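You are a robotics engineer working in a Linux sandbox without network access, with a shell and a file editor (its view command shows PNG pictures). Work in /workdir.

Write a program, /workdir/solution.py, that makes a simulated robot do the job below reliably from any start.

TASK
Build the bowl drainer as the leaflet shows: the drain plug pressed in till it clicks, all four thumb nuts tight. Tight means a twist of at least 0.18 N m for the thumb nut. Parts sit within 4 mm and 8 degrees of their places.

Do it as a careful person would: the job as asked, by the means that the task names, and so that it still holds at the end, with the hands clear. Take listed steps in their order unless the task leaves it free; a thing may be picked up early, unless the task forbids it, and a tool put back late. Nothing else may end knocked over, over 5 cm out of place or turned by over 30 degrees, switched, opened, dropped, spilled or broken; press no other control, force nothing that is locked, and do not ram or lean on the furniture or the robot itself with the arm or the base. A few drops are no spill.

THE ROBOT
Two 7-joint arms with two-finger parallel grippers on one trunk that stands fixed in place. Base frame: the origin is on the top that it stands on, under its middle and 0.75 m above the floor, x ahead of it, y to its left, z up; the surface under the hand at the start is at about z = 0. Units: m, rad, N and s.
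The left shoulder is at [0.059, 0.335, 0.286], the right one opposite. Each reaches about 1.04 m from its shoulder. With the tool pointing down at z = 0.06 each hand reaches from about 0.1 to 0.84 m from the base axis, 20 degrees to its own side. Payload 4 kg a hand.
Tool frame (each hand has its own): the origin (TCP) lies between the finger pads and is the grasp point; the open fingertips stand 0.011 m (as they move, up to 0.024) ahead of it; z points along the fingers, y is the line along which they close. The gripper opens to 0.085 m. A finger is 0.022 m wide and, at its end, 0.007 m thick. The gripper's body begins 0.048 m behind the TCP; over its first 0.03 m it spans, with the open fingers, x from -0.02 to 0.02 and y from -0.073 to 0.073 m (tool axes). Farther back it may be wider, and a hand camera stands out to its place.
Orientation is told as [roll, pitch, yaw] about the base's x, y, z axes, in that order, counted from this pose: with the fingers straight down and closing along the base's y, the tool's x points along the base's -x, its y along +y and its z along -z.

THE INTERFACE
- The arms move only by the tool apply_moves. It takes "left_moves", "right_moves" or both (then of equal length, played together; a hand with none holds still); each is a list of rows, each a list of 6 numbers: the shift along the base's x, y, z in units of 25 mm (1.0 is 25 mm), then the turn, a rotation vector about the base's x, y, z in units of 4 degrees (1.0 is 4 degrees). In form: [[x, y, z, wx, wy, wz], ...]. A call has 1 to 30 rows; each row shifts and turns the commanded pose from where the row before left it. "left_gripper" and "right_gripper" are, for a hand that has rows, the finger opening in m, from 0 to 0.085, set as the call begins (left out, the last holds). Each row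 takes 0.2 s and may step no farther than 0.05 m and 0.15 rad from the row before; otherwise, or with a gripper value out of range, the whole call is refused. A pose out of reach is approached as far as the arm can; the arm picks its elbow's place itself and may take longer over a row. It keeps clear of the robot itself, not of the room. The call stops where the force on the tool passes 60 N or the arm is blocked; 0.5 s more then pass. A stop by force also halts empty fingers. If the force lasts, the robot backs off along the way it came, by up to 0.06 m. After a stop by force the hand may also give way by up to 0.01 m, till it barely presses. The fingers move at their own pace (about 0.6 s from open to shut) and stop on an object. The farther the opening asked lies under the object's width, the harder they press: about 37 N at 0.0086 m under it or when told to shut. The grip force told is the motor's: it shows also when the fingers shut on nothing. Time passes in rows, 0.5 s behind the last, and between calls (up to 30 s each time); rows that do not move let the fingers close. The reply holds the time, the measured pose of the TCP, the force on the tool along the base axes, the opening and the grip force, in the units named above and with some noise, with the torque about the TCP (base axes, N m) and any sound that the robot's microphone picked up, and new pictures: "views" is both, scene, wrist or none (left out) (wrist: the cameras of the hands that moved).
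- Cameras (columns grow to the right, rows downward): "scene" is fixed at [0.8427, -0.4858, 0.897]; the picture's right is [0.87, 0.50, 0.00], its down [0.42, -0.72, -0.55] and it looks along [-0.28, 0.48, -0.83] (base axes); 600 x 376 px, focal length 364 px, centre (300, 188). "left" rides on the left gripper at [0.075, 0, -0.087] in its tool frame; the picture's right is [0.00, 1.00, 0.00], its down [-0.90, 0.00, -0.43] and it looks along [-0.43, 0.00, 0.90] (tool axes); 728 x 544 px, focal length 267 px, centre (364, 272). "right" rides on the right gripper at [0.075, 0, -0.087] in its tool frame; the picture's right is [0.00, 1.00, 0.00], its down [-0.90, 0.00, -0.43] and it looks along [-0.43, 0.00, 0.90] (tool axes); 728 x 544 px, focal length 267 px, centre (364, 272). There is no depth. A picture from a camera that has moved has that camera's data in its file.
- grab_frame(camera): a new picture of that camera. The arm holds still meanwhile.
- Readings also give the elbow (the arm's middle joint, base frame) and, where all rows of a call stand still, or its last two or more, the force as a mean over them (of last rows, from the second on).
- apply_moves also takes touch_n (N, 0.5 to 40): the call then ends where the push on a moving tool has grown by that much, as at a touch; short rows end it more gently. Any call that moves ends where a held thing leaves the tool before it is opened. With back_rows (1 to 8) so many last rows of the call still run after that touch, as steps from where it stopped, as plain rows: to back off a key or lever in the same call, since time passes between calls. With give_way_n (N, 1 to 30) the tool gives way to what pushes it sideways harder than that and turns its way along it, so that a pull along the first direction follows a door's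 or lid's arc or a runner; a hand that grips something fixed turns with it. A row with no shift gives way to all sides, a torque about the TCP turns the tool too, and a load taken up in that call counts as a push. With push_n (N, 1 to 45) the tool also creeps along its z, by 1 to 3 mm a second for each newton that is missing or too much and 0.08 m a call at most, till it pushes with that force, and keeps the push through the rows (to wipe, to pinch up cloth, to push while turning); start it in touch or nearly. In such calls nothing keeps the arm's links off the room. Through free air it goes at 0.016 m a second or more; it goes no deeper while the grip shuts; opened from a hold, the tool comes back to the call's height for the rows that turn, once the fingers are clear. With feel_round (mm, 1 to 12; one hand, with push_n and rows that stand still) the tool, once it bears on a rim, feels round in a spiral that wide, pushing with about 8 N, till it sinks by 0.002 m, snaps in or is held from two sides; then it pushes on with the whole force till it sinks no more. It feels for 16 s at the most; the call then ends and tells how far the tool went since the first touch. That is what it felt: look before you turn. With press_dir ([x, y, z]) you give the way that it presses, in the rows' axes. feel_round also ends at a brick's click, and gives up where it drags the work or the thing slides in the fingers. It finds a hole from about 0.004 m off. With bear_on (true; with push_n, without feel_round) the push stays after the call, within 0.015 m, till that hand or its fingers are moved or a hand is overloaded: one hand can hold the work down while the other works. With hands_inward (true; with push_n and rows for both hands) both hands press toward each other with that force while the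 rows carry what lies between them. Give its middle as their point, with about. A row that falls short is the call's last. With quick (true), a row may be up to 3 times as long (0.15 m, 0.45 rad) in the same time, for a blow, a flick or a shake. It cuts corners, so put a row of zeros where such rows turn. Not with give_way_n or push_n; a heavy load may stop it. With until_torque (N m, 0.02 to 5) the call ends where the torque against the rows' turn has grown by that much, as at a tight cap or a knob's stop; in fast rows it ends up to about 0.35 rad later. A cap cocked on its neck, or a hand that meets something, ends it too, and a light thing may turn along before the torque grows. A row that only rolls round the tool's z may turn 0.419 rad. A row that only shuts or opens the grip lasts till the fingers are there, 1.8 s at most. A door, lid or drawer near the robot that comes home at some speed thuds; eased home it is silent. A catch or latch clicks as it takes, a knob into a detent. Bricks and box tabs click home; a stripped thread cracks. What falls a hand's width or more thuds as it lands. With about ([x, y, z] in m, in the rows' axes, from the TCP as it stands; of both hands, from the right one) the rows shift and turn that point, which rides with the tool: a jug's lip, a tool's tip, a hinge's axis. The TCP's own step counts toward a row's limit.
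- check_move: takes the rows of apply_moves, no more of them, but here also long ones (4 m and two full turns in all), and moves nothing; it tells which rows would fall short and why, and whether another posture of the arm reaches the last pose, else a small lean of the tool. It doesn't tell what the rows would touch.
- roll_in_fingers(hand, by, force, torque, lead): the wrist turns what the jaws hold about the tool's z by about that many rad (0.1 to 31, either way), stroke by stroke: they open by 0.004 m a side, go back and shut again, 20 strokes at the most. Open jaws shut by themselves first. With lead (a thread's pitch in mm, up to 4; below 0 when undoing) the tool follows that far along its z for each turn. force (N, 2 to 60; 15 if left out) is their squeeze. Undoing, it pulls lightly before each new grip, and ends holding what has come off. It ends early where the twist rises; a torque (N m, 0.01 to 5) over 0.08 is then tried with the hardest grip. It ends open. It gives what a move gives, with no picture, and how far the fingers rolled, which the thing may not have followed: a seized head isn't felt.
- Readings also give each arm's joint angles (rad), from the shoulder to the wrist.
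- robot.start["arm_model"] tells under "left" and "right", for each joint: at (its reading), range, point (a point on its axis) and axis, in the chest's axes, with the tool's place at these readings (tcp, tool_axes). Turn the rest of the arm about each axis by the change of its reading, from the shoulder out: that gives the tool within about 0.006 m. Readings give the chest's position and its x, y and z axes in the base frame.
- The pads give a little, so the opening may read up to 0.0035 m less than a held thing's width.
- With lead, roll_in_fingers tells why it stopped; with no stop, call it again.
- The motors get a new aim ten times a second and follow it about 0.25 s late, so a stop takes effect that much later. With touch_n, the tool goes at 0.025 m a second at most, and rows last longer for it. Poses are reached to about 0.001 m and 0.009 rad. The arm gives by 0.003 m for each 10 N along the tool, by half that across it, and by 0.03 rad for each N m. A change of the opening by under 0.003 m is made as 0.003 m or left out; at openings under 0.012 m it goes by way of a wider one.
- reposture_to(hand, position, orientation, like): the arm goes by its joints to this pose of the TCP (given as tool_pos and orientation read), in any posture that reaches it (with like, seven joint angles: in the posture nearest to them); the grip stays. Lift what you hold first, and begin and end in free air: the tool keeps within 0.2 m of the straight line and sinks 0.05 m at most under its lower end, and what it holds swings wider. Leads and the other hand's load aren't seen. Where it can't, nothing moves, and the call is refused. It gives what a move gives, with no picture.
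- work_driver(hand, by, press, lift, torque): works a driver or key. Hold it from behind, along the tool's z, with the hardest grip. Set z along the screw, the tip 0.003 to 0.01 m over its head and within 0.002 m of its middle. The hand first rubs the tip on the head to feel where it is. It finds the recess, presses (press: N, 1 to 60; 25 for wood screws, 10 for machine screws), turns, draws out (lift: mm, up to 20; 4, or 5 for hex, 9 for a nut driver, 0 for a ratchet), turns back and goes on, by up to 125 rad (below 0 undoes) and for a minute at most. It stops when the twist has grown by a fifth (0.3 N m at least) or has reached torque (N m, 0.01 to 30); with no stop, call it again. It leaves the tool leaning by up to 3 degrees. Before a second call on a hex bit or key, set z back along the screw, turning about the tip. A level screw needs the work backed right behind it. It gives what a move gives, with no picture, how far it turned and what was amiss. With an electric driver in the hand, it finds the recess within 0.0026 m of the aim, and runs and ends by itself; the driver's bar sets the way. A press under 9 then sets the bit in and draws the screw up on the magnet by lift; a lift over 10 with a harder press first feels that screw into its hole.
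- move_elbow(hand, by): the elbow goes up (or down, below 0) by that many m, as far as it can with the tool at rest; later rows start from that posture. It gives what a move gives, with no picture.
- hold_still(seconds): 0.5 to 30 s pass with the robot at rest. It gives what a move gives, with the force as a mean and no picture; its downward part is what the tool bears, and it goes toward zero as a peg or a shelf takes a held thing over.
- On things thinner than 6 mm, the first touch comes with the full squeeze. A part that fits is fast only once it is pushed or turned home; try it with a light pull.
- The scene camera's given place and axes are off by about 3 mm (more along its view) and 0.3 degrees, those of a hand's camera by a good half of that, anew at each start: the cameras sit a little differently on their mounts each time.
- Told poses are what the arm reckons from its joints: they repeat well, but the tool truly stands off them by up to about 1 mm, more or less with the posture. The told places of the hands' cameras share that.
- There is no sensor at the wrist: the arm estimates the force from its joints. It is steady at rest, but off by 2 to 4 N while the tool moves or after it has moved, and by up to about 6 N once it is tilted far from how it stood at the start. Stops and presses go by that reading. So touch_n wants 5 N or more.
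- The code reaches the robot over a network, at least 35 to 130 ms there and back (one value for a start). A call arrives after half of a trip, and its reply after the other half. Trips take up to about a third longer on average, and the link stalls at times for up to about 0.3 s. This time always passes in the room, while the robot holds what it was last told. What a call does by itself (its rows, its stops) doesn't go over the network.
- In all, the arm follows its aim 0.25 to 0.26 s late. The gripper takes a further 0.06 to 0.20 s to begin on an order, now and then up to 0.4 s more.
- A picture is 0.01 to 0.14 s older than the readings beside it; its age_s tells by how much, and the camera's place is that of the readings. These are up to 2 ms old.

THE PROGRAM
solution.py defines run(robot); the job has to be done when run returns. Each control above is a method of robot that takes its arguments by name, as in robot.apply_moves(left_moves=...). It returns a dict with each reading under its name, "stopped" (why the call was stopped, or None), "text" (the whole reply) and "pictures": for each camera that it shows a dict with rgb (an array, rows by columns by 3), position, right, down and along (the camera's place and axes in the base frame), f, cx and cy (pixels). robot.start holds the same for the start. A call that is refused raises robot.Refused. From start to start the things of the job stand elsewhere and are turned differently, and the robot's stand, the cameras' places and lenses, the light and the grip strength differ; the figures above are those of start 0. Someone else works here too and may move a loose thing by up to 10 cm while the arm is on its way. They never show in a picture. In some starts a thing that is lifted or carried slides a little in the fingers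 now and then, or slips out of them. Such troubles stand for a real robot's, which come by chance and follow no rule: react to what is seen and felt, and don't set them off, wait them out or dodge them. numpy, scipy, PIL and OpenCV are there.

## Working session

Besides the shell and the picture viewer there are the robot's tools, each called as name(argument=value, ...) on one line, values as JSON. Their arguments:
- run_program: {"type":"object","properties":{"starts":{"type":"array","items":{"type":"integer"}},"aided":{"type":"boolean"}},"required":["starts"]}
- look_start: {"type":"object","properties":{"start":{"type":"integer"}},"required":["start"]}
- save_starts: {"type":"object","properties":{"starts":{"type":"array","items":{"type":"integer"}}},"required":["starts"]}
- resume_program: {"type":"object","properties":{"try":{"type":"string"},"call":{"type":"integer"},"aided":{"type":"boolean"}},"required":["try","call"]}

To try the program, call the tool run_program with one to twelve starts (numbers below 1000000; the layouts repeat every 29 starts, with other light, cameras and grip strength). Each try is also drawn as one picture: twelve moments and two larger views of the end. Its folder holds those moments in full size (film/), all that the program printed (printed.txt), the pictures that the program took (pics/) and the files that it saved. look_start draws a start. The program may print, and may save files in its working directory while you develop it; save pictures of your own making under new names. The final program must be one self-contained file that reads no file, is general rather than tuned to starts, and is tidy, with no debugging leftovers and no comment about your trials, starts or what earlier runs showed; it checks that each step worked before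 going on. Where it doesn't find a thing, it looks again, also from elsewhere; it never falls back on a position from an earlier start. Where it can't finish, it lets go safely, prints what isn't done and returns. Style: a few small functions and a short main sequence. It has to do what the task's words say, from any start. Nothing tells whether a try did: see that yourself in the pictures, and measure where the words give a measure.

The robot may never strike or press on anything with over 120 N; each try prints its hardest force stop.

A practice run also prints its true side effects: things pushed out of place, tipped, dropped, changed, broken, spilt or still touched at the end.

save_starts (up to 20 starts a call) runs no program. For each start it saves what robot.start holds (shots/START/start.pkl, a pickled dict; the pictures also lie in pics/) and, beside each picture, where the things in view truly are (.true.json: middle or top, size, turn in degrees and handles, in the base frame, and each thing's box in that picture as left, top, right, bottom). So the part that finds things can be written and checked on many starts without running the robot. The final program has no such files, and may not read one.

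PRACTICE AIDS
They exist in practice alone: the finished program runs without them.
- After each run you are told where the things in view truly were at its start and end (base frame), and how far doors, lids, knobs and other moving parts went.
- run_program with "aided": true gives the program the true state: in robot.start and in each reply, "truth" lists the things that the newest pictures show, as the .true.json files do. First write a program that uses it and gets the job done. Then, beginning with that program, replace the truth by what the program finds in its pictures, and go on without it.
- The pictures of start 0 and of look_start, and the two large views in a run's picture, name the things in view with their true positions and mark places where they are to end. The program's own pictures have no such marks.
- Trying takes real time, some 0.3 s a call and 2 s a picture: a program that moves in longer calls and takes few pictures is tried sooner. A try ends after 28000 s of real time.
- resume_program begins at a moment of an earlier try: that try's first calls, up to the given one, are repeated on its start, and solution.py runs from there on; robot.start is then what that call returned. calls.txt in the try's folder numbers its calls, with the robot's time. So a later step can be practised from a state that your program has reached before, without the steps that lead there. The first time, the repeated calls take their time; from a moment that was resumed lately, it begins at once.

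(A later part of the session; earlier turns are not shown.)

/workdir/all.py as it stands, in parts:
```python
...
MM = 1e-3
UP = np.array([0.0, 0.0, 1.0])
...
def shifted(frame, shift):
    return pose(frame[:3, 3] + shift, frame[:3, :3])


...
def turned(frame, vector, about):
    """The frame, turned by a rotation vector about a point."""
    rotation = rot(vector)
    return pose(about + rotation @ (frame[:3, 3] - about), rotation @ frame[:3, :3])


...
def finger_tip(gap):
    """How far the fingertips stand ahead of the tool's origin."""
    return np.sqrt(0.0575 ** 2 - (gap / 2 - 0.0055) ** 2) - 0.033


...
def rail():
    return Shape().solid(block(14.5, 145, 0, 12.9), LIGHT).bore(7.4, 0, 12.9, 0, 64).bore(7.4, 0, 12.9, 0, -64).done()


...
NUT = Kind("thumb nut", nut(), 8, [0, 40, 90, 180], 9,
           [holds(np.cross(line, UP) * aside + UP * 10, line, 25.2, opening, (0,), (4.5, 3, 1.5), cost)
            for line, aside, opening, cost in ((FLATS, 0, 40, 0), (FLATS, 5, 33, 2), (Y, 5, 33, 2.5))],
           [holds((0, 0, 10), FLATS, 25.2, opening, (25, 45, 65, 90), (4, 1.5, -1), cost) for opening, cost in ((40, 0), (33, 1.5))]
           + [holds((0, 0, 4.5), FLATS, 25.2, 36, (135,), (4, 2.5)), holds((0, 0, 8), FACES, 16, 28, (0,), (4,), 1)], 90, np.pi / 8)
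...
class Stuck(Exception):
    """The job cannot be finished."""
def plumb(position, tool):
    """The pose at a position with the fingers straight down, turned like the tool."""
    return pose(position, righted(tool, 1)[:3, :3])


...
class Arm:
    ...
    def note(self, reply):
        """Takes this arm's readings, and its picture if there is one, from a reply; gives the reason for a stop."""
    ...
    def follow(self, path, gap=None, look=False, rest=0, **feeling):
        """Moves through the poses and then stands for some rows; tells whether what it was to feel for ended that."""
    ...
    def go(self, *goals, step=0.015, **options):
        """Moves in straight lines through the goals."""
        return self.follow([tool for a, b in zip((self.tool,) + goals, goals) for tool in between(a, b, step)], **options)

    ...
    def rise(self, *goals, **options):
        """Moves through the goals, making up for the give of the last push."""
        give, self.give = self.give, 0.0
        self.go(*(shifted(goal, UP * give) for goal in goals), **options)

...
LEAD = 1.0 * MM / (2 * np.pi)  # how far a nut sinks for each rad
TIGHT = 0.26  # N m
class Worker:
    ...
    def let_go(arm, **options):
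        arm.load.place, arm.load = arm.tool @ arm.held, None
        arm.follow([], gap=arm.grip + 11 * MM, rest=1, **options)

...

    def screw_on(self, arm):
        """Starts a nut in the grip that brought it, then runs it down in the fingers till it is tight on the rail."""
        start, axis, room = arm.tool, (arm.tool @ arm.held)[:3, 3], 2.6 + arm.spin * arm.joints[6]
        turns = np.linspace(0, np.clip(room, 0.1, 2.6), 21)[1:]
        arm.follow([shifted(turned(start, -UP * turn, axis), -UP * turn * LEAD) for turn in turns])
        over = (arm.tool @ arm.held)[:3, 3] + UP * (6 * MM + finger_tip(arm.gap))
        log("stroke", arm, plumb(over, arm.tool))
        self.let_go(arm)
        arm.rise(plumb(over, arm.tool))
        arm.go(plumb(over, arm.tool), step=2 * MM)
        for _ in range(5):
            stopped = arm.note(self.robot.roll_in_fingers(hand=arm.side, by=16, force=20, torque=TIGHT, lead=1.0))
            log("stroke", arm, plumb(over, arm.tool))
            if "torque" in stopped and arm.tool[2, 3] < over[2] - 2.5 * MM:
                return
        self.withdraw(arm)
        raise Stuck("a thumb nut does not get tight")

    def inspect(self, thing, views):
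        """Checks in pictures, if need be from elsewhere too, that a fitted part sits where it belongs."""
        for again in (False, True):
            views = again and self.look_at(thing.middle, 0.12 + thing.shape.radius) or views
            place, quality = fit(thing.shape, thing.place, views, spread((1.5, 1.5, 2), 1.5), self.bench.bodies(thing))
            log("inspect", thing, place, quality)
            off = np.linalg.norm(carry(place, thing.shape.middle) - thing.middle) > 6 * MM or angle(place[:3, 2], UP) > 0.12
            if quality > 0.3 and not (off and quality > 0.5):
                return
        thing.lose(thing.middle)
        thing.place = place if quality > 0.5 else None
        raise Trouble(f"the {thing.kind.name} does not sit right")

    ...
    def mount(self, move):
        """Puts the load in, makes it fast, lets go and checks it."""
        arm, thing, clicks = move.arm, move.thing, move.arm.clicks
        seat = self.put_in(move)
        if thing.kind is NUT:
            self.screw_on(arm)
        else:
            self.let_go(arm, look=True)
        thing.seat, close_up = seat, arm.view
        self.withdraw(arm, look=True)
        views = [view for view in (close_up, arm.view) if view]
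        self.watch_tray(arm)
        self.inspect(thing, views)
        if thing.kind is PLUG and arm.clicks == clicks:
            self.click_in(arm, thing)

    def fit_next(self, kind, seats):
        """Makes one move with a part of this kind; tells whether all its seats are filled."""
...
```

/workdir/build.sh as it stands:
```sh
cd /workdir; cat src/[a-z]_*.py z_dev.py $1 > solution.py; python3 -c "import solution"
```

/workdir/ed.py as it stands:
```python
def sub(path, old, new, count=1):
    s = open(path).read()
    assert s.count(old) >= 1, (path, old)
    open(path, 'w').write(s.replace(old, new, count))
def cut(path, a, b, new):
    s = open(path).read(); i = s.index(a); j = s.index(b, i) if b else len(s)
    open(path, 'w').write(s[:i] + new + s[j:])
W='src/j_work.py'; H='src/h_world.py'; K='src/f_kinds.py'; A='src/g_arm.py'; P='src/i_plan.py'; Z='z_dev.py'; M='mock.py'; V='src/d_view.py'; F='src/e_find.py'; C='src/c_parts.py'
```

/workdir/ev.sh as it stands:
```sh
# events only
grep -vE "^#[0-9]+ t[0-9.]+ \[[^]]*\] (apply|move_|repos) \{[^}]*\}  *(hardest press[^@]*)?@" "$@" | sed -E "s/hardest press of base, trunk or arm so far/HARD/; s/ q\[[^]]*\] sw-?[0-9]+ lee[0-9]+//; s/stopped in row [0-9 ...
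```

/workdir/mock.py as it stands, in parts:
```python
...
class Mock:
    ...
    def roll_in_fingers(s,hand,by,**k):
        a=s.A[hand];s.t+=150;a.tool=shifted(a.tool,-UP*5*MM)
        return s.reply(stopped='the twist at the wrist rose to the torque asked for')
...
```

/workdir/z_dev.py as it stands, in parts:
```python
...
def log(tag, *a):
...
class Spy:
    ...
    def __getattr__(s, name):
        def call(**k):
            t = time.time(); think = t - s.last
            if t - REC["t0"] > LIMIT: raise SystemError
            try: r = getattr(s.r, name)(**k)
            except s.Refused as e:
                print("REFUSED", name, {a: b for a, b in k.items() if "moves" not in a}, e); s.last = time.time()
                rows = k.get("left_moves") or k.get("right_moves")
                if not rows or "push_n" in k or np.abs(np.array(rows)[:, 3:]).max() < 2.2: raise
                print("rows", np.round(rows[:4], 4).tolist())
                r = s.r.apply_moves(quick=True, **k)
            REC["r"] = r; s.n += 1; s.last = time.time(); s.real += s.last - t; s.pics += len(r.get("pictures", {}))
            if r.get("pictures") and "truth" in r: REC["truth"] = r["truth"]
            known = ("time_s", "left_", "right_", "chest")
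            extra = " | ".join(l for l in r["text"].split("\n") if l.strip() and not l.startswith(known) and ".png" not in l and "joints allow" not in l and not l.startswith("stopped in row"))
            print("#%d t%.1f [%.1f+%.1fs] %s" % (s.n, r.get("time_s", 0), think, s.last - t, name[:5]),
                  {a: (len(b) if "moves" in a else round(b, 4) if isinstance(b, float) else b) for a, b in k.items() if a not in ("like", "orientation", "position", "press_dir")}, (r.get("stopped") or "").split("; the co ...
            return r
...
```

```bash
cd /workdir; for s in 49 35; do sh ev.sh runs/010_start$s/printed.txt | grep -E "Once|Stopped|short|REFUSED|relay|felt|snap|click|out of reach|roll_|stroke|inspect thumb|leant|HARD" | cut -c1-170 | awk '!/HARD/ || !h++'; echo; done
```

```text
   plan drain plug 9.43 left relay
#108 t282.8 {right: 10, push_n: 42}  heard: snap @ p[513, 69, 61]
   felt d[-3.6  3.3  0.8] r[ 0.4 -0.2  0.4] F [-0.8 -0.4  1.6] M [130.  10.  20.] gap 51.9 j7 -0.74
   plan cross divider 4.48 left relay
Once more, as the side rail lies otherwise than it seemed.
   stroke d[-0.1 -0.2 -0.8] r[ 0.3 -0.7 -0. ] F [0.3 0.7 6.4] M [ 20.  10. 190.] gap 25.7 j7 2.20
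#277 t728.9 roll_ {hand: left, by: 16, force: 20, torque: 0.26, lead: 1.0}  fingers rolled: 13.439 | strokes: 5 @ p[527, 21, 190]
   stroke d[-0.7  1.9 -2.2] r[-0.   0.4  0. ] F [-1.  -1.   0.3] M [ 230. -170.   70.] gap 38.2 j7 2.88
#278 t800.9 roll_ {hand: left, by: 16, force: 20, torque: 0.26, lead: 1.0}  fingers rolled: 15.708 | strokes: 6 @ p[529, 21, 187]
   stroke d[ 1.   1.3 -4.9] r[ 0.2 -0.6  0. ] F [0.  0.7 1.4] M [-20.  60.  90.] gap 38.2 j7 2.85
#279 t849.6 roll_ {hand: left, by: 16, force: 20, torque: 0.26, lead: 1.0} the twist at the wrist rose to the torque asked for fingers rolled: 6.51 | strokes: 5 | stopped
   stroke d[-0.2  0.8 -6.1] r[ 0.  -0.4  0. ] F [ 0.3  0.  -0.6] M [-30.  50. 160.] gap 38.6 j7 0.53
   inspect thumb nut q0.73 d[-0.1  1.3 -2.5] r[ 0.5 -1.7  4.8] 
   stroke d[-0.4 -0.5 -1.2] r[ 0.5 -0.7  0. ] F [ 0.8 -0.5  5.1] M [290. 170. 120.] gap 25.7 j7 1.84
#295 t939.1 roll_ {hand: left, by: 16, force: 20, torque: 0.26, lead: 1.0}  fingers rolled: 13.963 | strokes: 5 @ p[400, 19, 189]
   stroke d[ 0.8  1.1 -2.3] r[ 0.7 -0.2  0. ] F [0.6 0.4 0.1] M [100.  40. 140.] gap 38.2 j7 3.01
#296 t1011.0 roll_ {hand: left, by: 16, force: 20, torque: 0.26, lead: 1.0}  fingers rolled: 15.708 | strokes: 6 @ p[400, 17, 186]
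   stroke d[-0.2 -0.2 -5.5] r[-0.   0.4  0. ] F [1.4 0.5 0.6] M [ 60. 140.  90.] gap 38.2 j7 3.01
#297 t1051.3 roll_ {hand: left, by: 16, force: 20, torque: 0.26, lead: 1.0} the twist at the wrist rose to the torque asked for fingers rolled: 5.62 | strokes: 4 | stoppe
   stroke d[ 0.8  1.4 -5.9] r[0.2 0.4 0. ] F [ 1.2 -0.4 -1.5] M [190. 240. 120.] gap 38.6 j7 2.08
   inspect thumb nut q0.67 d[ 0.2 -1.  -1.1] r[-2.6  1.4  4.5] 
   plan thumb nut 6.53 left relay
   stroke d[-0.2  0.2 -0.9] r[-0.1 -0.4  0. ] F [1.1 1.  5.5] M [-350.  130.    0.] gap 25.0 j7 -2.40
#328 t1187.3 roll_ {hand: right, by: 16, force: 20, torque: 0.26, lead: 1.0}  fingers rolled: 14.137 | strokes: 6 @ p[402, -191, 191]
   stroke d[-0.4  0.1 -1.2] r[-0.4 -0.2 -0. ] F [1.6 0.3 1.1] M [-100.  150.  -10.] gap 37.8 j7 -3.06
#329 t1247.3 roll_ {hand: right, by: 16, force: 20, torque: 0.26, lead: 1.0}  fingers rolled: 12.566 | strokes: 5 @ p[400, -191, 189]
   stroke d[-1.6  0.3 -3. ] r[ 0.1 -0.4 -0. ] F [ 1.1  0.6 -0.4] M [-190.  190.  -50.] gap 37.8 j7 -3.06
#330 t1301.6 roll_ {hand: right, by: 16, force: 20, torque: 0.26, lead: 1.0} the twist at the wrist rose to the torque asked for fingers rolled: 8.744 | strokes: 5 | stop
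   stroke d[-1.8  0.2 -3.6] r[ 0.2 -0.2 -0. ] F [1.2 0.6 2.6] M [-210.   80.   10.] gap 37.8 j7 -2.13
   inspect thumb nut q0.73 d[-0.1 -0.1 -0.8] r[-1.4  0.6  3.9] 
   plan thumb nut 7.08 left relay
   stroke d[ 0.2  0.3 -1.2] r[ 0.1 -0.2 -0. ] F [1.3 0.9 5.5] M [-150.  260.   60.] gap 25.7 j7 -2.27
#365 t1449.2 roll_ {hand: right, by: 16, force: 20, torque: 0.26, lead: 1.0}  fingers rolled: 13.788 | strokes: 5 @ p[528, -190, 191]
   stroke d[-0.3  0.7 -1.2] r[-0.  -0.6 -0. ] F [1.5 0.5 1.2] M [-10. 180.  20.] gap 38.2 j7 -3.06
#366 t1509.1 roll_ {hand: right, by: 16, force: 20, torque: 0.26, lead: 1.0}  fingers rolled: 12.566 | strokes: 5 @ p[527, -190, 190]
   stroke d[-1.6  0.3 -2.6] r[-0.1 -0.6 -0. ] F [0.1 1.3 1.3] M [-230.  -20.   50.] gap 38.2 j7 -3.07
#367 t1563.5 roll_ {hand: right, by: 16, force: 20, torque: 0.26, lead: 1.0} the twist at the wrist rose to the torque asked for fingers rolled: 8.919 | strokes: 5 | stop
   stroke d[-2.1 -0.3 -4.6] r[-0.2 -0.2 -0. ] F [-0.1  0.1  0.9] M [-70. -30.  20.] gap 38.6 j7 -2.67
   inspect thumb nut q0.55 d[-1.7  0.8 -0. ] r[2.1 2.7 1. ] 

   plan drain plug 8.1 left relay
#92 t231.0 {left: 10, push_n: 42}  heard: snap @ p[508, 123, 60]
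   felt d[1.2 0.9 0.3] r[-0.1 -1.   0.1] F [0.8 0.6 2.2] M [ 50. 500. -80.] gap 52.0 j7 -0.23
   felt d[ 1.1 -0.4 -1.3] r[-1.9  0.4 -0.3] F [-0.8  2.   5.1] M [ 350. -110.   10.] gap 12.7 j7 -0.21
Once more, as the side rail lies otherwise than it seemed.
   stroke d[-0.9 -0.  -0.3] r[-0.  -0.6  0. ] F [0.2 0.1 4.7] M [-70. 220. 130.] gap 24.7 j7 2.23
#249 t642.1 roll_ {hand: left, by: 16, force: 20, torque: 0.26, lead: 1.0}  fingers rolled: 13.439 | strokes: 5 @ p[529, 71, 190]
   stroke d[ 0.2  0.3 -2.1] r[-0.2 -0.4  0. ] F [0.8 0.5 1.2] M [220. 180. 100.] gap 38.0 j7 2.91
#250 t701.2 roll_ {hand: left, by: 16, force: 20, torque: 0.26, lead: 1.0}  fingers rolled: 12.566 | strokes: 5 @ p[528, 73, 188]
   stroke d[-0.4  2.  -4.5] r[-0.1 -0.4  0. ] F [ 0.1 -0.6  0.2] M [130.  50.  20.] gap 38.0 j7 2.89
#251 t763.2 roll_ {hand: left, by: 16, force: 20, torque: 0.26, lead: 1.0} the twist at the wrist rose to the torque asked for fingers rolled: 9.652 | strokes: 6 | stoppe
   stroke d[-0.4  0.7 -4.4] r[ 0.1 -0.3  0. ] F [0.3 0.3 1.2] M [160.  50. 120.] gap 38.0 j7 0.45
   inspect thumb nut q0.68 d[ 0.1  1.7 -3.5] r[ 0.8 -1.8  2.5] 
   stroke d[ 0.  -0.2 -0.8] r[ 0.3 -0.4 -0. ] F [-0.5  0.   5.4] M [290. 250. 180.] gap 24.7 j7 1.95
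#267 t854.5 roll_ {hand: left, by: 16, force: 20, torque: 0.26, lead: 1.0}  fingers rolled: 13.963 | strokes: 5 @ p[402, 71, 191]
   stroke d[ 0.8 -0.6 -0.7] r[0.1 0.  0. ] F [0.5 0.2 0. ] M [10. 80. 80.] gap 38.0 j7 3.06
#268 t925.5 roll_ {hand: left, by: 16, force: 20, torque: 0.26, lead: 1.0}  fingers rolled: 15.708 | strokes: 6 @ p[401, 72, 188]
   stroke d[ 0.7 -0.1 -3.7] r[-0.5  0.5  0. ] F [0.2 0.2 0.5] M [-50.  70. 240.] gap 38.0 j7 3.07
#269 t964.4 roll_ {hand: left, by: 16, force: 20, torque: 0.26, lead: 1.0} the twist at the wrist rose to the torque asked for fingers rolled: 5.62 | strokes: 4 | stopped
   stroke d[ 0.8  0.4 -4.5] r[0.3 0.2 0. ] F [0.2 0.7 1.1] M [-30. 110. 140.] gap 38.0 j7 1.99
   inspect thumb nut q0.68 d[ 0.2 -0.5 -1.4] r[0.  1.6 4.8] 
   stroke d[-0.2  0.  -0.5] r[-0.2 -0.3 -0. ] F [0.2 0.1 6. ] M [180.  80. 110.] gap 25.5 j7 2.34
#287 t1077.2 roll_ {hand: left, by: 16, force: 20, torque: 0.26, lead: 1.0}  fingers rolled: 16.005 | strokes: 6 @ p[401, -138, 190]
   stroke d[-0.3  0.6 -1.2] r[-0.3  0.1  0. ] F [0.  0.4 1.1] M [140.  80. -10.] gap 38.5 j7 2.45
#288 t1137.4 roll_ {hand: left, by: 16, force: 20, torque: 0.26, lead: 1.0}  fingers rolled: 12.915 | strokes: 5 @ p[400, -137, 189]
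   stroke d[-0.6  1.4 -2.7] r[0. 0. 0.] F [ 0.2 -0.3  0.2] M [ 30.  80. 100.] gap 38.5 j7 2.74
#289 t1187.8 roll_ {hand: left, by: 16, force: 20, torque: 0.26, lead: 1.0} the twist at the wrist rose to the torque asked for fingers rolled: 6.964 | strokes: 5 | stopp
   stroke d[-1.5  1.2 -4.2] r[-0.1 -0.1  0. ] F [0.4 0.4 1.2] M [-60. 260. 110.] gap 38.7 j7 -0.09
   inspect thumb nut q0.63 d[ 0.7  1.2 -2.6] r[-1.6 -3.4  5. ] 
   plan thumb nut 4.83 left relay
   stroke d[-0.9 -1.2  0.3] r[ 0.1 -0.4 -0. ] F [ 0.2 -1.4  4.2] M [130. -20.  70.] gap 25.5 j7 -2.28
#321 t1323.8 roll_ {hand: right, by: 16, force: 20, torque: 0.26, lead: 1.0}  fingers rolled: 13.614 | strokes: 5 @ p[527, -138, 192]
   stroke d[-0.6  0.5  0.2] r[ 0.1 -0.4 -0. ] F [ 1.  -1.1  1.1] M [ 50. 120.  30.] gap 38.5 j7 -3.06
#322 t1383.1 roll_ {hand: right, by: 16, force: 20, torque: 0.26, lead: 1.0}  fingers rolled: 12.566 | strokes: 5 @ p[526, -138, 191]
   stroke d[-2.3  0.1 -0.9] r[-0.9 -0.1 -0. ] F [ 0.8 -1.7 -0.4] M [140.  80.   0.] gap 38.5 j7 -3.06
#323 t1445.2 roll_ {hand: right, by: 16, force: 20, torque: 0.26, lead: 1.0} the twist at the wrist rose to the torque asked for fingers rolled: 9.652 | strokes: 6 | stop
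   stroke d[-2.7 -0.1 -3.5] r[-1.1 -0.2  0. ] F [2.4 0.1 1.1] M [-220.  190.   70.] gap 38.7 j7 -0.74
   inspect thumb nut q0.75 d[ 0.6  0.7 -1.6] r[ 1.5 -3.5  4.3] 
```

View /workdir/runs/010_start35/film.png

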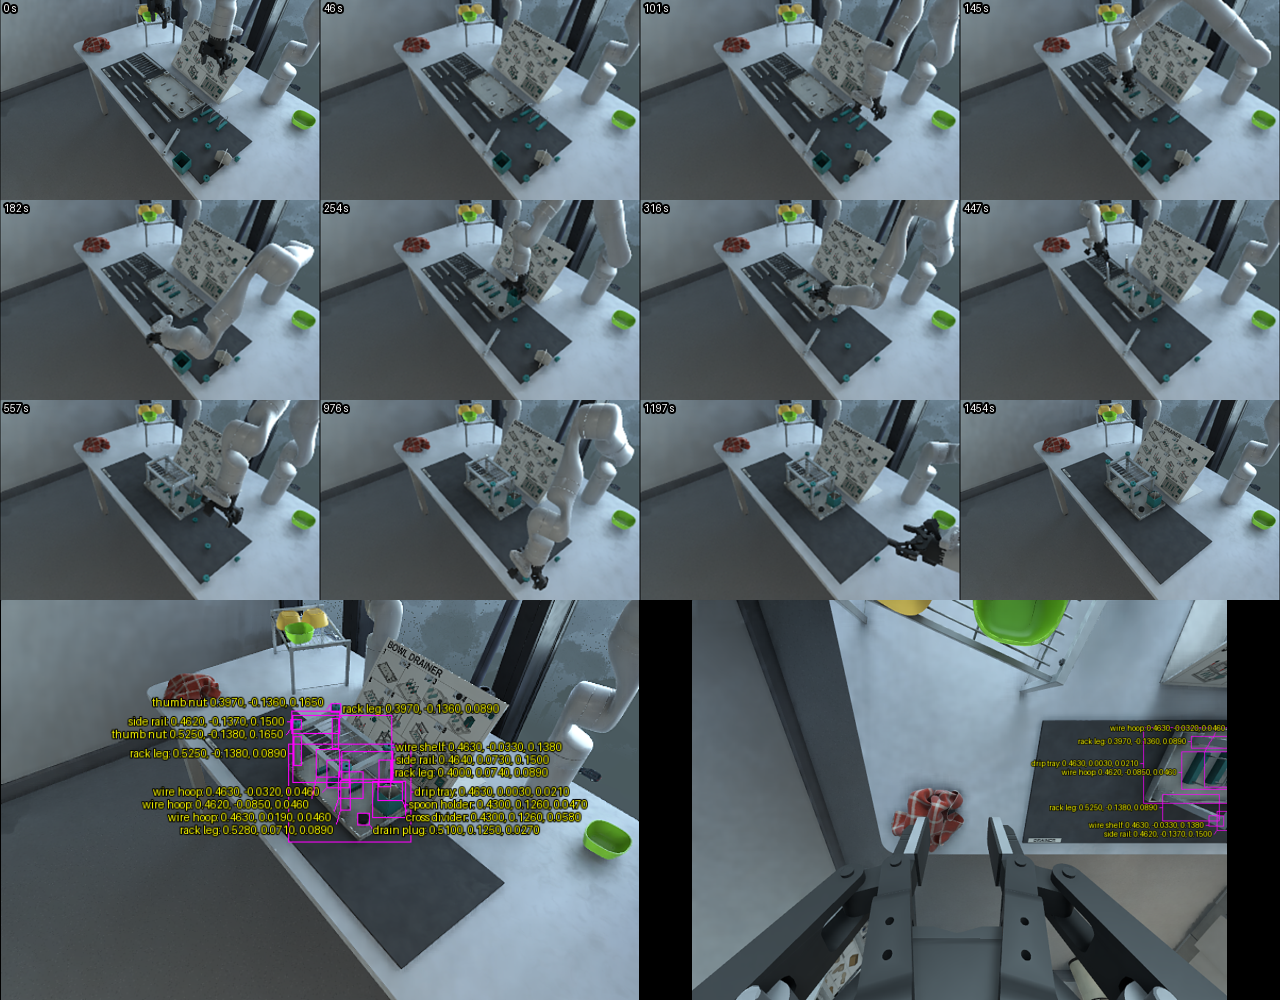

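```bash
cd /workdir && for s in 49 35; do grep -oE "heard: [a-z ,]*" runs/010_start$s/printed.txt | sort | uniq -c; sh ev.sh runs/010_start$s/printed.txt | grep -vE "stroke|roll_|^#|found|^   find|=====|plan" | awk '/relocate|inspect|tray/{q=$0; sub(/.* q/,"",q); if(q+0>0.62) next} /load/{q=$0; sub(/.* q/,"",q); if(q+0>0.55) next} /lowered/{next} {print}' | sed -E 's/ M \[.*\]//' | cut -c1-130; echo; done
```

```text
      1 heard: snap 
   leaflet [123.5 212.6] 9.0
   mat [524.4 -58.    0. ] 90.2
   pressed d[ 0.3  0.7 -0.1] r[-0.2 -0.1 -0.1] F [-2.8 -1.8 14.9] gap 14.0 j7 -0.45
   pressed d[-0.3  0.3  0.1] r[-0.  -0.2  0.2] F [-2.  -3.1 14.5] gap 14.0 j7 -0.52
   pressed d[ 0.2  0.2 -0.3] r[-0.  -0.1  0.2] F [-2.5 -3.4 15.3] gap 14.0 j7 -0.26
Fitted: 3 x wire hoop.
   relocate drain plug q0.60 d[0.8 1.9 0.1] r[-0.   0.  -0.9] 
   pressed d[0.7 0.7 1.5] r[-0.5 -0.7 -0.5] F [-5.3 -7.1 33.3] gap 28.5 j7 0.77
   pressed d[ 3.5  3.  -0.1] r[ 0.7 -0.8  0.3] F [-7.  -7.  41.9] gap 0.0 j7 1.16
Fitted: 1 x drain plug.
   load q0.52 d[ 0.4 -0.5 -0.2] r[ 0.4  0.1 -0.1] 
   felt d[-3.6  3.3  0.8] r[ 0.4 -0.2  0.4] F [-0.8 -0.4  1.6] gap 51.9 j7 -0.74
   pressed d[-3.4  3.3  0.6] r[ 0.3 -0.3  0.4] F [-3.7  1.7 14.9] gap 51.9 j7 -0.73
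Fitted: 1 x spoon holder.
   pressed d[ 0.4 -0.2 -0.3] r[0.1 0.  0. ] F [-1.1 -0.7 13.9] gap 2.7 j7 0.37
Fitted: 1 x cross divider.
   pressed d[ 0.   0.4 -0.3] r[ 0.7 -0.3 -0.1] F [-0.6  0.  13.1] gap 12.9 j7 -0.38
   pressed d[0.7 0.3 0. ] r[0.4 0.1 0.4] F [-1.8 -0.3 15.4] gap 12.9 j7 -0.67
   inspect rack leg q0.58 d[0.7 4.4 0.3] r[ 2.4 -0.2 -1.3] 
   pressed d[ 0.8  0.2 -0. ] r[ 0.1 -0.   0. ] F [-1.3  0.4 15.2] gap 13.3 j7 -1.02
   inspect rack leg q0.51 d[-0.5 -1.6 -0.9] r[-1.4  0.2 -0. ] 
   pressed d[-0.3  0.5 -0.8] r[ 0.5 -0.   0.1] F [-0.1  0.4 12.7] gap 12.9 j7 -0.30
Fitted: 4 x rack leg.
   pressed d[1.4 1.3 0.2] r[ 0.  -0.4 -0.1] F [ 0.3 -1.9 14.2] gap 46.4 j7 -0.59
Fitted: 1 x wire shelf.
   relocate side rail q0.06 d[ 3.4 -2.7  0.1] r[ 0.  -0.   0.1] 
Once more, as the side rail lies otherwise than it seemed.
   pressed d[ 1.3 -1.2 -0.8] r[-0.2 -0.2  0.2] F [-1.7  1.1 14.5] gap 14.4 j7 -0.68
   pressed d[ 0.9 -1.6 -0.8] r[-0.4 -0.4  0. ] F [-0.5  0.9 14.5] gap 14.4 j7 1.58
Fitted: 2 x side rail.
   pressed d[ 1.  -0.6  5.4] r[0.  0.1 0.2] F [-0.9 -0.3  5.8] gap 25.7 j7 -0.08
   pressed d[ 0.5 -1.2  5.3] r[0.2 0.1 0.1] F [0.  1.3 5.7] gap 25.7 j7 -0.38
   relocate thumb nut q0.60 d[-1.1  0.   0.1] r[-0. -0.  1.] 
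   pressed d[-0.1  0.6  5.6] r[ 0.  -0.1  0. ] F [ 1.1 -0.6  5.6] gap 25.0 j7 -0.15
   pressed d[1.1 0.7 5.6] r[-0.   0.3  0.3] F [1.2 0.1 6.7] gap 25.7 j7 -0.06
   inspect thumb nut q0.55 d[-1.7  0.8 -0. ] r[2.1 2.7 1. ] 
Fitted: 4 x thumb nut.
END real 4056 in calls 3916 calls 372 pics 88

      1 heard: snap 
   leaflet [-15.  214.8] -3.0
   mat [522.2   0.3   0. ] 90.0
   tray drip tray q0.62 d[0.  0.1 0.2] r[-0.  -0.   0.1] 
   pressed d[ 0.4 -0.5  0.2] r[-0.1  0.3  0.2] F [-2.8  2.5 15.3] gap 14.0 j7 -0.43
   pressed d[ 0.2 -0.1  0. ] r[0.1 0.  0.2] F [-3.8  2.7 14.5] gap 14.0 j7 -0.51
   pressed d[ 0.4 -0.7  0. ] r[ 0.2 -0.1  0. ] F [-3.8  3.6 14.7] gap 14.0 j7 -0.57
Fitted: 3 x wire hoop.
   pressed d[ 0.4 -0.4  2.2] r[-0.7  0.9 -0.6] F [-6.7  4.4 35.8] gap 28.1 j7 2.44
   pressed d[ 1.4 -0.6 -0.2] r[ 0.  -0.2 -0.3] F [-10.9   7.1  42.1] gap 0.0 j7 1.79
Fitted: 1 x drain plug.
   load q0.55 d[ 1.  -0.5 -0.1] r[ 0.4 -0.1 -0.2] 
   felt d[1.2 0.9 0.3] r[-0.1 -1.   0.1] F [0.8 0.6 2.2] gap 52.0 j7 -0.23
   pressed d[1.3 0.8 0.2] r[-0.1 -1.  -0. ] F [-2.2  2.2 14.3] gap 52.0 j7 -0.23
   inspect spoon holder q0.60 d[ 1.  -0.2  0. ] r[-0.2 -0.9  0.4] 
Fitted: 1 x spoon holder.
   pressed d[ 0.2  0.  -0.5] r[ 0.4 -0.   0.2] F [-1.5  1.  14.2] gap 2.9 j7 0.26
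Fitted: 1 x cross divider.
   pressed d[ 0.5  0.2 -0.4] r[-0.3 -0.1 -0.4] F [-1.   3.3 14.3] gap 12.7 j7 -0.60
   tray drip tray q0.49 d[-0.   0.1 -0.6] r[ 0.1 -0.1  0.2] 
   inspect rack leg q0.62 d[ 0.4 -2.3 -0. ] r[-0.4 -0.3  0.2] 
   pressed d[ 0.3  0.5 -0.3] r[ 0.4 -0.3  0.5] F [ 2.5  0.8 13.2] gap 12.7 j7 -0.67
   inspect rack leg q0.62 d[0.5 1.9 0.5] r[-0.2 -0.  -0.8] 
   pressed d[ 0.3 -0.4 -0.1] r[ 0.4 -0.   0.2] F [ 2.   0.4 15.4] gap 12.7 j7 -0.35
   inspect rack leg q0.58 d[ 0.1 -0.6  0.4] r[-1.3  0.2  1.3] 
   load q0.54 d[-0.3 -0.3  1.7] r[ 0.1 -0.7 -0.3] 
   felt d[ 1.1 -0.4 -1.3] r[-1.9  0.4 -0.3] F [-0.8  2.   5.1] gap 12.7 j7 -0.21
   pressed d[ 1.1 -0.  -1.6] r[-2.2  0.3 -0.3] F [-1.3  3.4 14.2] gap 12.7 j7 -0.20
   inspect rack leg q0.49 d[ 0.4 -2.7 -0.3] r[-0.7 -0.  -0.5] 
Fitted: 4 x rack leg.
   pressed d[ 1.2  0.  -0. ] r[ 0.4 -0.1  0.4] F [-0.8 -1.2 13.6] gap 46.3 j7 -0.67
Fitted: 1 x wire shelf.
   pressed d[ 0.3 -0.5 -1. ] r[-0.  -0.1 -0.5] F [-1.7  1.1 14.6] gap 14.3 j7 -0.70
   tray drip tray q0.62 d[0.1 0.4 0.1] r[0.  0.1 0.1] 
   inspect side rail q0.60 d[ 1.5 -0.9  0.3] r[-0.3 -0.1 -0.5] 
Once more, as the side rail lies otherwise than it seemed.
   pressed d[ 1.1 -1.6 -1.3] r[-0.4 -0.6 -0.1] F [-1.6  3.  14.2] gap 14.3 j7 1.49
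   inspect side rail q0.55 d[ 0.4 -1.1 -0.2] r[-0.1  0.2 -0. ] 
Fitted: 2 x side rail.
   pressed d[0.7 0.2 5.1] r[-0.1  0.2  0.1] F [ 0.3 -0.2  6.1] gap 24.7 j7 -0.04
   tray drip tray q0.58 d[ 0.3  0.  -0.1] r[-0.   0.   0.1] 
   pressed d[ 0.7 -0.7  4.9] r[-0.   0.1 -0.2] F [-0.1  0.6  5.1] gap 24.7 j7 -0.30
   tray drip tray q0.58 d[-0.  -0.7  0.1] r[0.1 0.  0.1] 
   pressed d[ 0.3 -0.1  4.9] r[-0.1  0.   0.4] F [ 0.  -0.7  5.7] gap 25.5 j7 0.33
   tray drip tray q0.58 d[-0.3 -0.2 -0.2] r[-0.   0.  -0.2] 
   relocate thumb nut q0.56 d[ 1.2 -1.  -0.3] r[0. 0. 3.] 
   pressed d[0.5 0.8 5.3] r[-0.  -0.1 -0.2] F [ 0.7 -1.3  6.4] gap 25.5 j7 -0.09
Fitted: 4 x thumb nut.
END real 3909 in calls 3758 calls 327 pics 81
```

View /workdir/runs/010_start49/film.png

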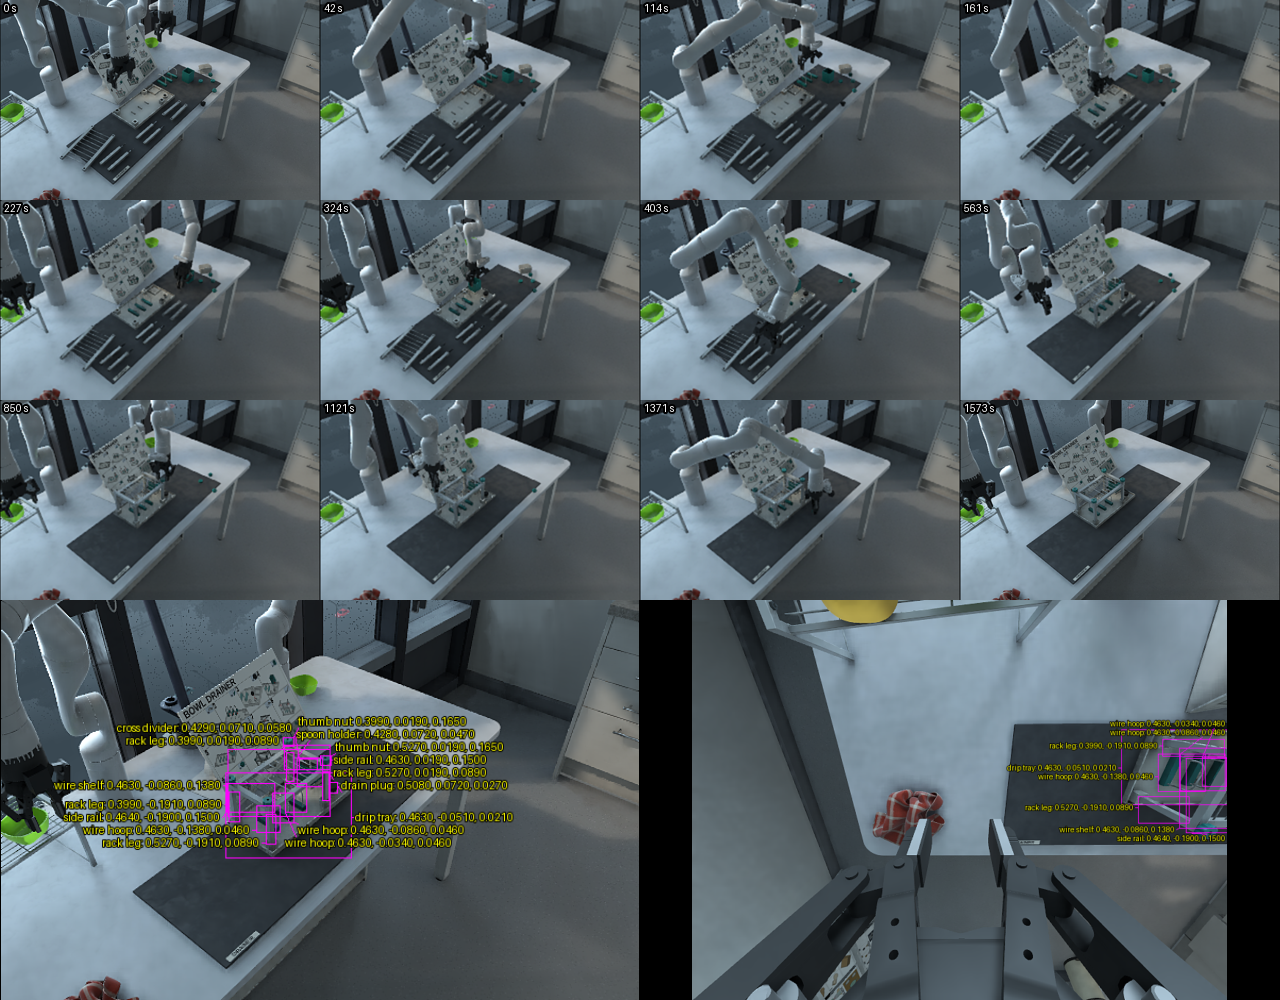

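```bash
cd /workdir && for f in runs/00[6-9]_*/printed.txt runs/010*/printed.txt; do echo $f; grep -B1 -A6 -E "slipped" $f | grep -E "left the tool|slipped|find " | sed -E "s/hardest press[^@]*//; s/ q\[.*//; s/\[[0-9.]+\+[0-9.]+s\] //; s/stopped in //" | cut -c1-170; done 2>/dev/null
```

```text
runs/006_start0/printed.txt
#114 t320.7 apply {'right_moves': 30} row 10 (right hand): the held thing left the tool; the commanded pose is now the measured one right joints allow a turn about the to
Trying again: the rack leg slipped out of the fingers
   find rack leg [(0.84, 0.64, [577, -338, 13], 90), (0.82, 0.52, [576, -368, 13], 90), (0.73, 0.4, [575, -389, 13], 90), (0.66, 0.35, [578, -310, 13], 90)]
#183 t494.4 apply {'left_moves': 25, 'views': 'wrist'} row 6 (left hand): the held thing left the tool; the commanded pose is now the measured one left joints allow a tur
Trying again: the side rail slipped out of the fingers
   find side rail [(0.8, 0.44, [593, 69, 13], 90), (0.78, 0.82, [594, 69, 13], 0), (0.65, 0.18, [592, 21, 13], 90), (0.64, 0.23, [712, 26, 7], 90), (0.62, 0.24, [594, 100
#212 t692.9 apply {'left_moves': 21, 'views': 'wrist'} row 8 (left hand): the held thing left the tool; the commanded pose is now the measured one left joints allow a tur
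Trying again: the thumb nut slipped out of the fingers
runs/006_start17/printed.txt
runs/007_start4/printed.txt
runs/007_start6/printed.txt
runs/008_start14/printed.txt
#209 t521.4 apply {'right_moves': 21} row 9 (right hand): the held thing left the tool heard: thud @ p[324, 237, 209]
Once more, as the thumb nut slipped out of the fingers.
   find thumb nut [(0.8, [331, 285, 8], 0)]
runs/008_start7/printed.txt
#201 t507.1 apply {'left_moves': 11} row 11 (left hand): the held thing left the tool  @ p[617, -22, 60]
Once more, as the side rail slipped out of the fingers.
   find side rail [(0.96, [643, -41, 12], 0), (0.39, [688, 59, 13], 90), (0.39, [688, 72, 13], 90), (0.38, [688, 86, 13], 90)]
#268 t947.2 apply {'left_moves': 25} row 19 (left hand): the held thing left the tool heard: thud @ p[441, 119, 217]
Once more, as the thumb nut slipped out of the fingers.
   find thumb nut [(0.73, [451, 173, 14], 0)]
runs/009_start0/printed.txt
#90 t258.0 apply {'left_moves': 27} row 7 (left hand): the held thing left the tool  @ p[609, 102, 60]
Once more, as the thumb nut slipped out of the fingers.
   find thumb nut [(0.8, [609, 92, 14], 0), (0.76, [615, 21, 14], 0)]
runs/009_start4/printed.txt
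runs/010_start35/printed.txt
runs/010_start49/printed.txt
```

```bash
cd /workdir && cat > e3.py <<'EOF'
from ed import *
cut(W, "    def screw_on(self, arm):", "    def inspect(", '''    def screw_on(self, arm):
        """Starts a nut in the grip that brought it and runs it down in the fingers; tells whether it came tight on the rail."""
        start, axis, room = arm.tool, (arm.tool @ arm.held)[:3, 3], 2.6 + arm.spin * arm.joints[6]
        turns = np.linspace(0, np.clip(room, 0.1, 2.6), 21)[1:]
        arm.follow([shifted(turned(start, -UP * turn, axis), -UP * turn * LEAD) for turn in turns])
        over = (arm.tool @ arm.held)[:3, 3] + UP * (6 * MM + finger_tip(arm.gap))
        log("stroke", arm, plumb(over, arm.tool))
        self.let_go(arm)
        arm.rise(plumb(over, arm.tool))
        arm.go(plumb(over, arm.tool), step=2 * MM)
        free_runs = 0
        for _ in range(6):
            stopped = arm.note(self.robot.roll_in_fingers(hand=arm.side, by=16, force=20, torque=TIGHT, lead=1.0))
            log("stroke", arm, plumb(over, arm.tool))
            if arm.gap < arm.grip:
                return False
            if "torque" in stopped and (free_runs >= 2 or arm.tool[2, 3] < over[2] - 2.5 * MM):
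                return True
            free_runs += not stopped
        return False

''')
cut(W, "        if thing.kind is NUT:\n            self.screw_on(arm)", "        thing.seat, close_up", '''        tight = thing.kind is NUT and self.screw_on(arm)
        if arm.load:
            self.let_go(arm, look=True)
''')
sub(W, '''        self.inspect(thing, views)
''', '''        self.inspect(thing, views)
        if thing.kind is NUT and not tight:
            thing.seat = None
            raise Stuck("a thumb nut does not get tight")
''')
sub(M, "a=s.A[hand];s.t+=150;a.tool=shifted(a.tool,-UP*5*MM)", "a=s.A[hand];s.t+=150;a.tool=shifted(a.tool,-UP*5*MM);a.gap=.038")
EOF
python3 e3.py; sh build.sh
```

```text
(no output)
```

run_program(starts=[1163,2083])

```text
start 1163: the program ran to its end; ended at 1403 s after 289 calls; force stops 0; side effects: none; picture: runs/011_start1163/film.png
truly, at the start (base frame, m): drip tray middle [0.539, -0.168, 0.021], turned 135.0 degrees; wire hoop middle [0.362, -0.055, 0.04], turned 131.0 degrees; wire hoop middle [0.327, -0.02, 0.04], turned 135.0 degrees; wire hoop middle [0.291, 0.016, 0.04], turned 139.0 degrees; rack leg middle [0.852, -0.326, 0.013], turned -40.0 degrees; rack leg middle [0.887, -0.291, 0.013], turned -40.0 degrees; rack leg middle [0.723, -0.165, 0.013], turned -40.0 degrees; rack leg middle [0.757, -0.132, 0.013], turned -40.0 degrees; wire shelf middle [0.723, -0.392, 0.012], turned 137.0 degrees; side rail middle [0.583, -0.025, 0.013], turned -137.0 degrees; side rail middle [0.583, 0.061, 0.013], turned 28.0 degrees; spoon holder middle [0.299, 0.187, 0.041], turned -34.0 degrees; cross divider middle [0.488, 0.221, 0.045], turned -72.0 degrees; drain plug middle [0.388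, 0.271, 0.017], turned -37.0 degrees; thumb nut middle [0.51, 0.152, 0.014], turned -118.0 degrees; thumb nut middle [0.424, 0.018, 0.014], turned -168.0 degrees
truly, at the end (base frame, m): drip tray middle [0.54, -0.167, 0.021], turned 135.0 degrees; wire hoop middle [0.602, -0.229, 0.046], turned 135.0 degrees; wire hoop middle [0.528, -0.155, 0.046], turned 135.0 degrees; wire hoop middle [0.565, -0.192, 0.046], turned 134.0 degrees; rack leg middle [0.684, -0.222, 0.089], turned -48.0 degrees; rack leg middle [0.593, -0.312, 0.089], turned -48.0 degrees; rack leg middle [0.445, -0.163, 0.089], turned 133.0 degrees; rack leg middle [0.536, -0.073, 0.089], turned -47.0 degrees; wire shelf middle [0.566, -0.193, 0.138], turned 135.0 degrees; side rail middle [0.639, -0.267, 0.15], turned -46.0 degrees; side rail middle [0.491, -0.118, 0.15], turned -45.0 degrees; spoon holder middle [0.428, -0.105, 0.047], turned -45.0 degrees; cross divider middle [0.428, -0.106, 0.058], turned -135.0 degrees; drain plug middle [0.485, -0.048, 0.027], turned -20.0 degrees; thumb nut middle [0.684, -0.222, 0.165], turned 174.0 degrees; thumb nut middle [0.593, -0.312, 0.165], turned 124.0 degrees
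  0.3 5.7] M [290. 140.  70.] gap 25.6 j7 0.13
#279 t1209.7 [0.0+16.5s] apply {'right_moves': 20}   @ p[684, -223, 192] q[0.28, 0.88, 0.31, 0.87, -0.24, 1.42, -2.25] sw-13 lee140
   stroke d[-0.3 -0.4 -0.5] r[0.1 0.1 0. ] F [-0.3 -1.2  5.1] M [320. 120.  50.] gap 25.6 j7 -2.25
#280 t1210.7 [0.0+2.3s] apply {'right_moves': 1, 'right_gripper': 0.0366}   @ p[684, -222, 189] q[0.29, 0.89, 0.31, 0.87, -0.24, 1.41, -2.25] sw-13 lee139
#281 t1211.5 [0.0+1.2s] apply {'right_moves': 1}   @ p[685, -222, 196] q[0.28, 0.88, 0.31, 0.86, -0.24, 1.43, -2.25] sw-13 lee140
#282 t1212.6 [0.0+1.7s] apply {'right_moves': 3}   @ p[684, -223, 191] q[0.28, 0.88, 0.31, 0.87, -0.24, 1.42, -2.25] sw-13 lee140
#283 t1284.4 [0.0+168.6s] roll_ {'hand': 'right', 'by': 16, 'force': 20, 'torque': 0.26, 'lead': 1.0}  fingers rolled: 16.005 | strokes: 6 @ p[684, -221, 190] q[0.36, 0.9, 0.48, 0.89, -0.37, 1.42, -2.49] sw-21 lee140
   stroke d[-0.8  1.7 -2.5] r[-0.2 -0.2 -0. ] F [-0.3 -0.8  0.6] M [230.  50. -80.] gap 38.4 j7 -2.49
#284 t1356.9 [0.0+140.0s] roll_ {'hand': 'right', 'by': 16, 'force': 20, 'torque': 0.26, 'lead': 1.0}  fingers rolled: 16.005 | strokes: 6 @ p[684, -222, 187] q[0.38, 0.91, 0.56, 0.9, -0.44, 1.43, -2.75] sw-25 lee140
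   stroke d[-0.9  0.7 -4.9] r[ 0.  -0.1  0. ] F [1.  0.7 1. ] M [  20.   90. -130.] gap 38.4 j7 -2.75
#285 t1392.6 [0.0+56.6s] roll_ {'hand': 'right', 'by': 16, 'force': 20, 'torque': 0.26, 'lead': 1.0} the twist at the wrist rose to the torque asked for fingers rolled: 3.368 | strokes: 4 | stopped: the twist at the wrist rose to the torque asked for @ p[683, -221, 187] q[0.18, 0.88, 0.02, 0.88, 0.0, 1.39, -0.29] sw1 lee140
   stroke d[-1.5  0.9 -4.9] r[-0.7 -0.1  0. ] F [ 1.3 -0.3  0.7] M [ 170.  280. -140.] gap 38.4 j7 -0.29
#286 t1394.0 [0.0+7.6s] apply {'right_moves': 4, 'views': 'wrist'}   @ p[683, -221, 203] q[0.18, 0.87, 0.02, 0.84, 0.0, 1.43, -0.29] sw1 lee140
   tray drip tray q0.73 d[ 0.2 -0.  -0.2] r[-0. -0. -0.] 
   inspect thumb nut q0.70 d[-0.   0.5 -0.4] r[ 2.  -2.8  3.3] 
Fitted: 4 x thumb nut.
#287 t1400.6 [0.4+5.2s] apply {'right_moves': 28}   @ p[406, -615, 360] q[-0.2, 0.37, 0.76, 1.32, -0.25, 1.55, -2.22] sw-19 lee190
#288 t1401.7 [0.0+1.2s] move_ {'hand': 'right', 'by': 0.018}   @ p[406, -615, 360] q[-0.28, 0.35, 0.63, 1.31, -0.2, 1.54, -2.26] sw-15 lee190
#289 t1402.7 [0.0+1.0s] apply {'right_moves': 2}   @ p[406, -614, 360] q[-0.27, 0.35, 0.63, 1.31, -0.2, 1.54, -2.26] sw-15 lee190
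END real 3356 in calls 3160 calls 289 pics 79

start 2083: the program ran to its end; ended at 1421 s after 311 calls; force stops 0; side effects: none; picture: runs/011_start2083/film.png
truly, at the start (base frame, m): drip tray middle [0.468, -0.098, 0.021], turned 135.0 degrees; wire hoop middle [0.291, 0.016, 0.04], turned 131.0 degrees; wire hoop middle [0.256, 0.051, 0.04], turned 135.0 degrees; wire hoop middle [0.221, 0.086, 0.04], turned 139.0 degrees; rack leg middle [0.781, -0.255, 0.013], turned -41.0 degrees; rack leg middle [0.817, -0.22, 0.013], turned -41.0 degrees; rack leg middle [0.652, -0.095, 0.013], turned -41.0 degrees; rack leg middle [0.686, -0.061, 0.013], turned -41.0 degrees; wire shelf middle [0.68, -0.324, 0.012], turned 136.0 degrees; side rail middle [0.512, 0.045, 0.013], turned -137.0 degrees; side rail middle [0.546, 0.079, 0.013], turned -133.0 degrees; spoon holder middle [0.341, 0.358, 0.039], turned 54.0 degrees; cross divider middle [0.489, 0.211, 0.046], turned -74.0 degrees; drain plug middle [0.419, 0.292, 0.014], turned 129.0 degrees; thumb nut middle [0.36, 0.155, 0.014], turned -68.0 degrees; thumb nut middle [0.533, 0.158, 0.011], turned -33.0 degrees
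truly, at the end (base frame, m): drip tray middle [0.467, -0.098, 0.021], turned 134.0 degrees; wire hoop middle [0.528, -0.161, 0.046], turned 134.0 degrees; wire hoop middle [0.456, -0.086, 0.046], turned 134.0 degrees; wire hoop middle [0.492, -0.124, 0.046], turned 133.0 degrees; rack leg middle [0.518, -0.244, 0.089], turned -49.0 degrees; rack leg middle [0.61, -0.156, 0.089], turned -48.0 degrees; rack leg middle [0.373, -0.092, 0.089], turned 131.0 degrees; rack leg middle [0.465, -0.003, 0.089], turned 131.0 degrees; wire shelf middle [0.492, -0.124, 0.138], turned 134.0 degrees; side rail middle [0.565, -0.2, 0.15], turned -46.0 degrees; side rail middle [0.419, -0.048, 0.15], turned -46.0 degrees; spoon holder middle [0.357, -0.033, 0.047], turned 44.0 degrees; cross divider middle [0.357, -0.034, 0.058], turned -136.0 degrees; drain plug middle [0.415, 0.022, 0.027], turned -2.0 degrees; thumb nut middle [0.518, -0.244, 0.165], turned -149.0 degrees; thumb nut middle [0.465, -0.003, 0.165], turned -133.0 degrees
[  70. -180.  -50.] gap 25.3 j7 1.84
#300 t1226.8 [0.0+3.7s] apply {'left_moves': 1, 'left_gripper': 0.037}   @ p[465, -4, 193] q[0.22, 0.78, -0.92, 1.37, 0.63, 1.28, 1.84] sw-38 lee432
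#301 t1227.6 [0.0+1.1s] apply {'left_moves': 1}   @ p[466, -1, 193] q[0.21, 0.78, -0.92, 1.38, 0.63, 1.28, 1.85] sw-38 lee433
#302 t1228.7 [0.0+1.2s] apply {'left_moves': 2}   @ p[466, -3, 193] q[0.21, 0.79, -0.92, 1.37, 0.62, 1.29, 1.85] sw-38 lee432
#303 t1288.8 [0.0+103.4s] roll_ {'hand': 'left', 'by': 16, 'force': 20, 'torque': 0.26, 'lead': 1.0}  fingers rolled: 13.614 | strokes: 5 @ p[464, -2, 191] q[0.18, 0.82, -0.99, 1.38, 0.68, 1.31, 2.86] sw-41 lee433
   stroke d[-0.6  0.9 -2.1] r[-0.2  0.2 -0. ] F [-0.5  1.2 -1.4] M [-140.  -50. -120.] gap 38.1 j7 2.86
#304 t1348.2 [0.0+101.2s] roll_ {'hand': 'left', 'by': 16, 'force': 20, 'torque': 0.26, 'lead': 1.0}  fingers rolled: 12.566 | strokes: 5 @ p[465, -2, 189] q[0.18, 0.81, -0.98, 1.38, 0.67, 1.3, 2.87] sw-41 lee433
   stroke d[ 0.3  0.8 -4. ] r[-0.4  0.3 -0. ] F [-0.8  0.6 -1.3] M [ -70.  -30. -170.] gap 38.1 j7 2.87
#305 t1402.2 [0.0+104.8s] roll_ {'hand': 'left', 'by': 16, 'force': 20, 'torque': 0.26, 'lead': 1.0} the twist at the wrist rose to the torque asked for fingers rolled: 8.954 | strokes: 5 | stopped: the twist at the wrist rose to the torque asked for @ p[465, -3, 188] q[0.23, 0.77, -0.86, 1.39, 0.59, 1.25, 2.47] sw-35 lee432
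   stroke d[-0.2 -0.2 -5.7] r[ 0.1 -0.3  0. ] F [-0.8  0.5  0.7] M [-130.  -40. -220.] gap 38.1 j7 2.47
#306 t1403.6 [0.0+8.2s] apply {'left_moves': 4, 'views': 'wrist'}   @ p[465, -3, 204] q[0.23, 0.75, -0.87, 1.36, 0.58, 1.29, 2.49] sw-35 lee433
   tray drip tray q0.69 d[-1.  -0.3  0.4] r[ 0.   0.  -0.6] 
   inspect thumb nut q0.55 d[ 0.3  0.6 -2.7] r[ 1.3  0.6 -0.4] 
Fitted: 4 x thumb nut.
#307 t1405.8 [0.2+1.7s] move_ {'hand': 'left', 'by': 0.0471}   @ p[465, -3, 204] q[0.51, 0.61, -0.31, 1.37, 0.2, 1.18, 2.77] sw-12 lee433
#308 t1412.7 [0.3+5.3s] apply {'left_moves': 30}   @ p[433, 362, 297] q[0.4, 0.18, 0.6, 1.71, -0.11, 1.27, -0.16] sw8 lee463
#309 t1417.3 [0.0+4.9s] apply {'left_moves': 20}   @ p[411, 614, 361] q[0.03, 0.51, 1.23, 1.31, -0.48, 1.64, -2.03] sw38 lee472
#310 t1419.5 [0.0+1.8s] move_ {'hand': 'left', 'by': 0.0442}   @ p[411, 614, 361] q[-0.31, 0.35, 0.56, 1.3, -0.18, 1.54, -2.3] sw13 lee472
#311 t1420.5 [0.0+1.3s] apply {'left_moves': 2}   @ p[411, 615, 360] q[-0.32, 0.36, 0.56, 1.29, -0.19, 1.55, -2.28] sw14 lee472
END real 3505 in calls 3374 calls 311 pics 81
```

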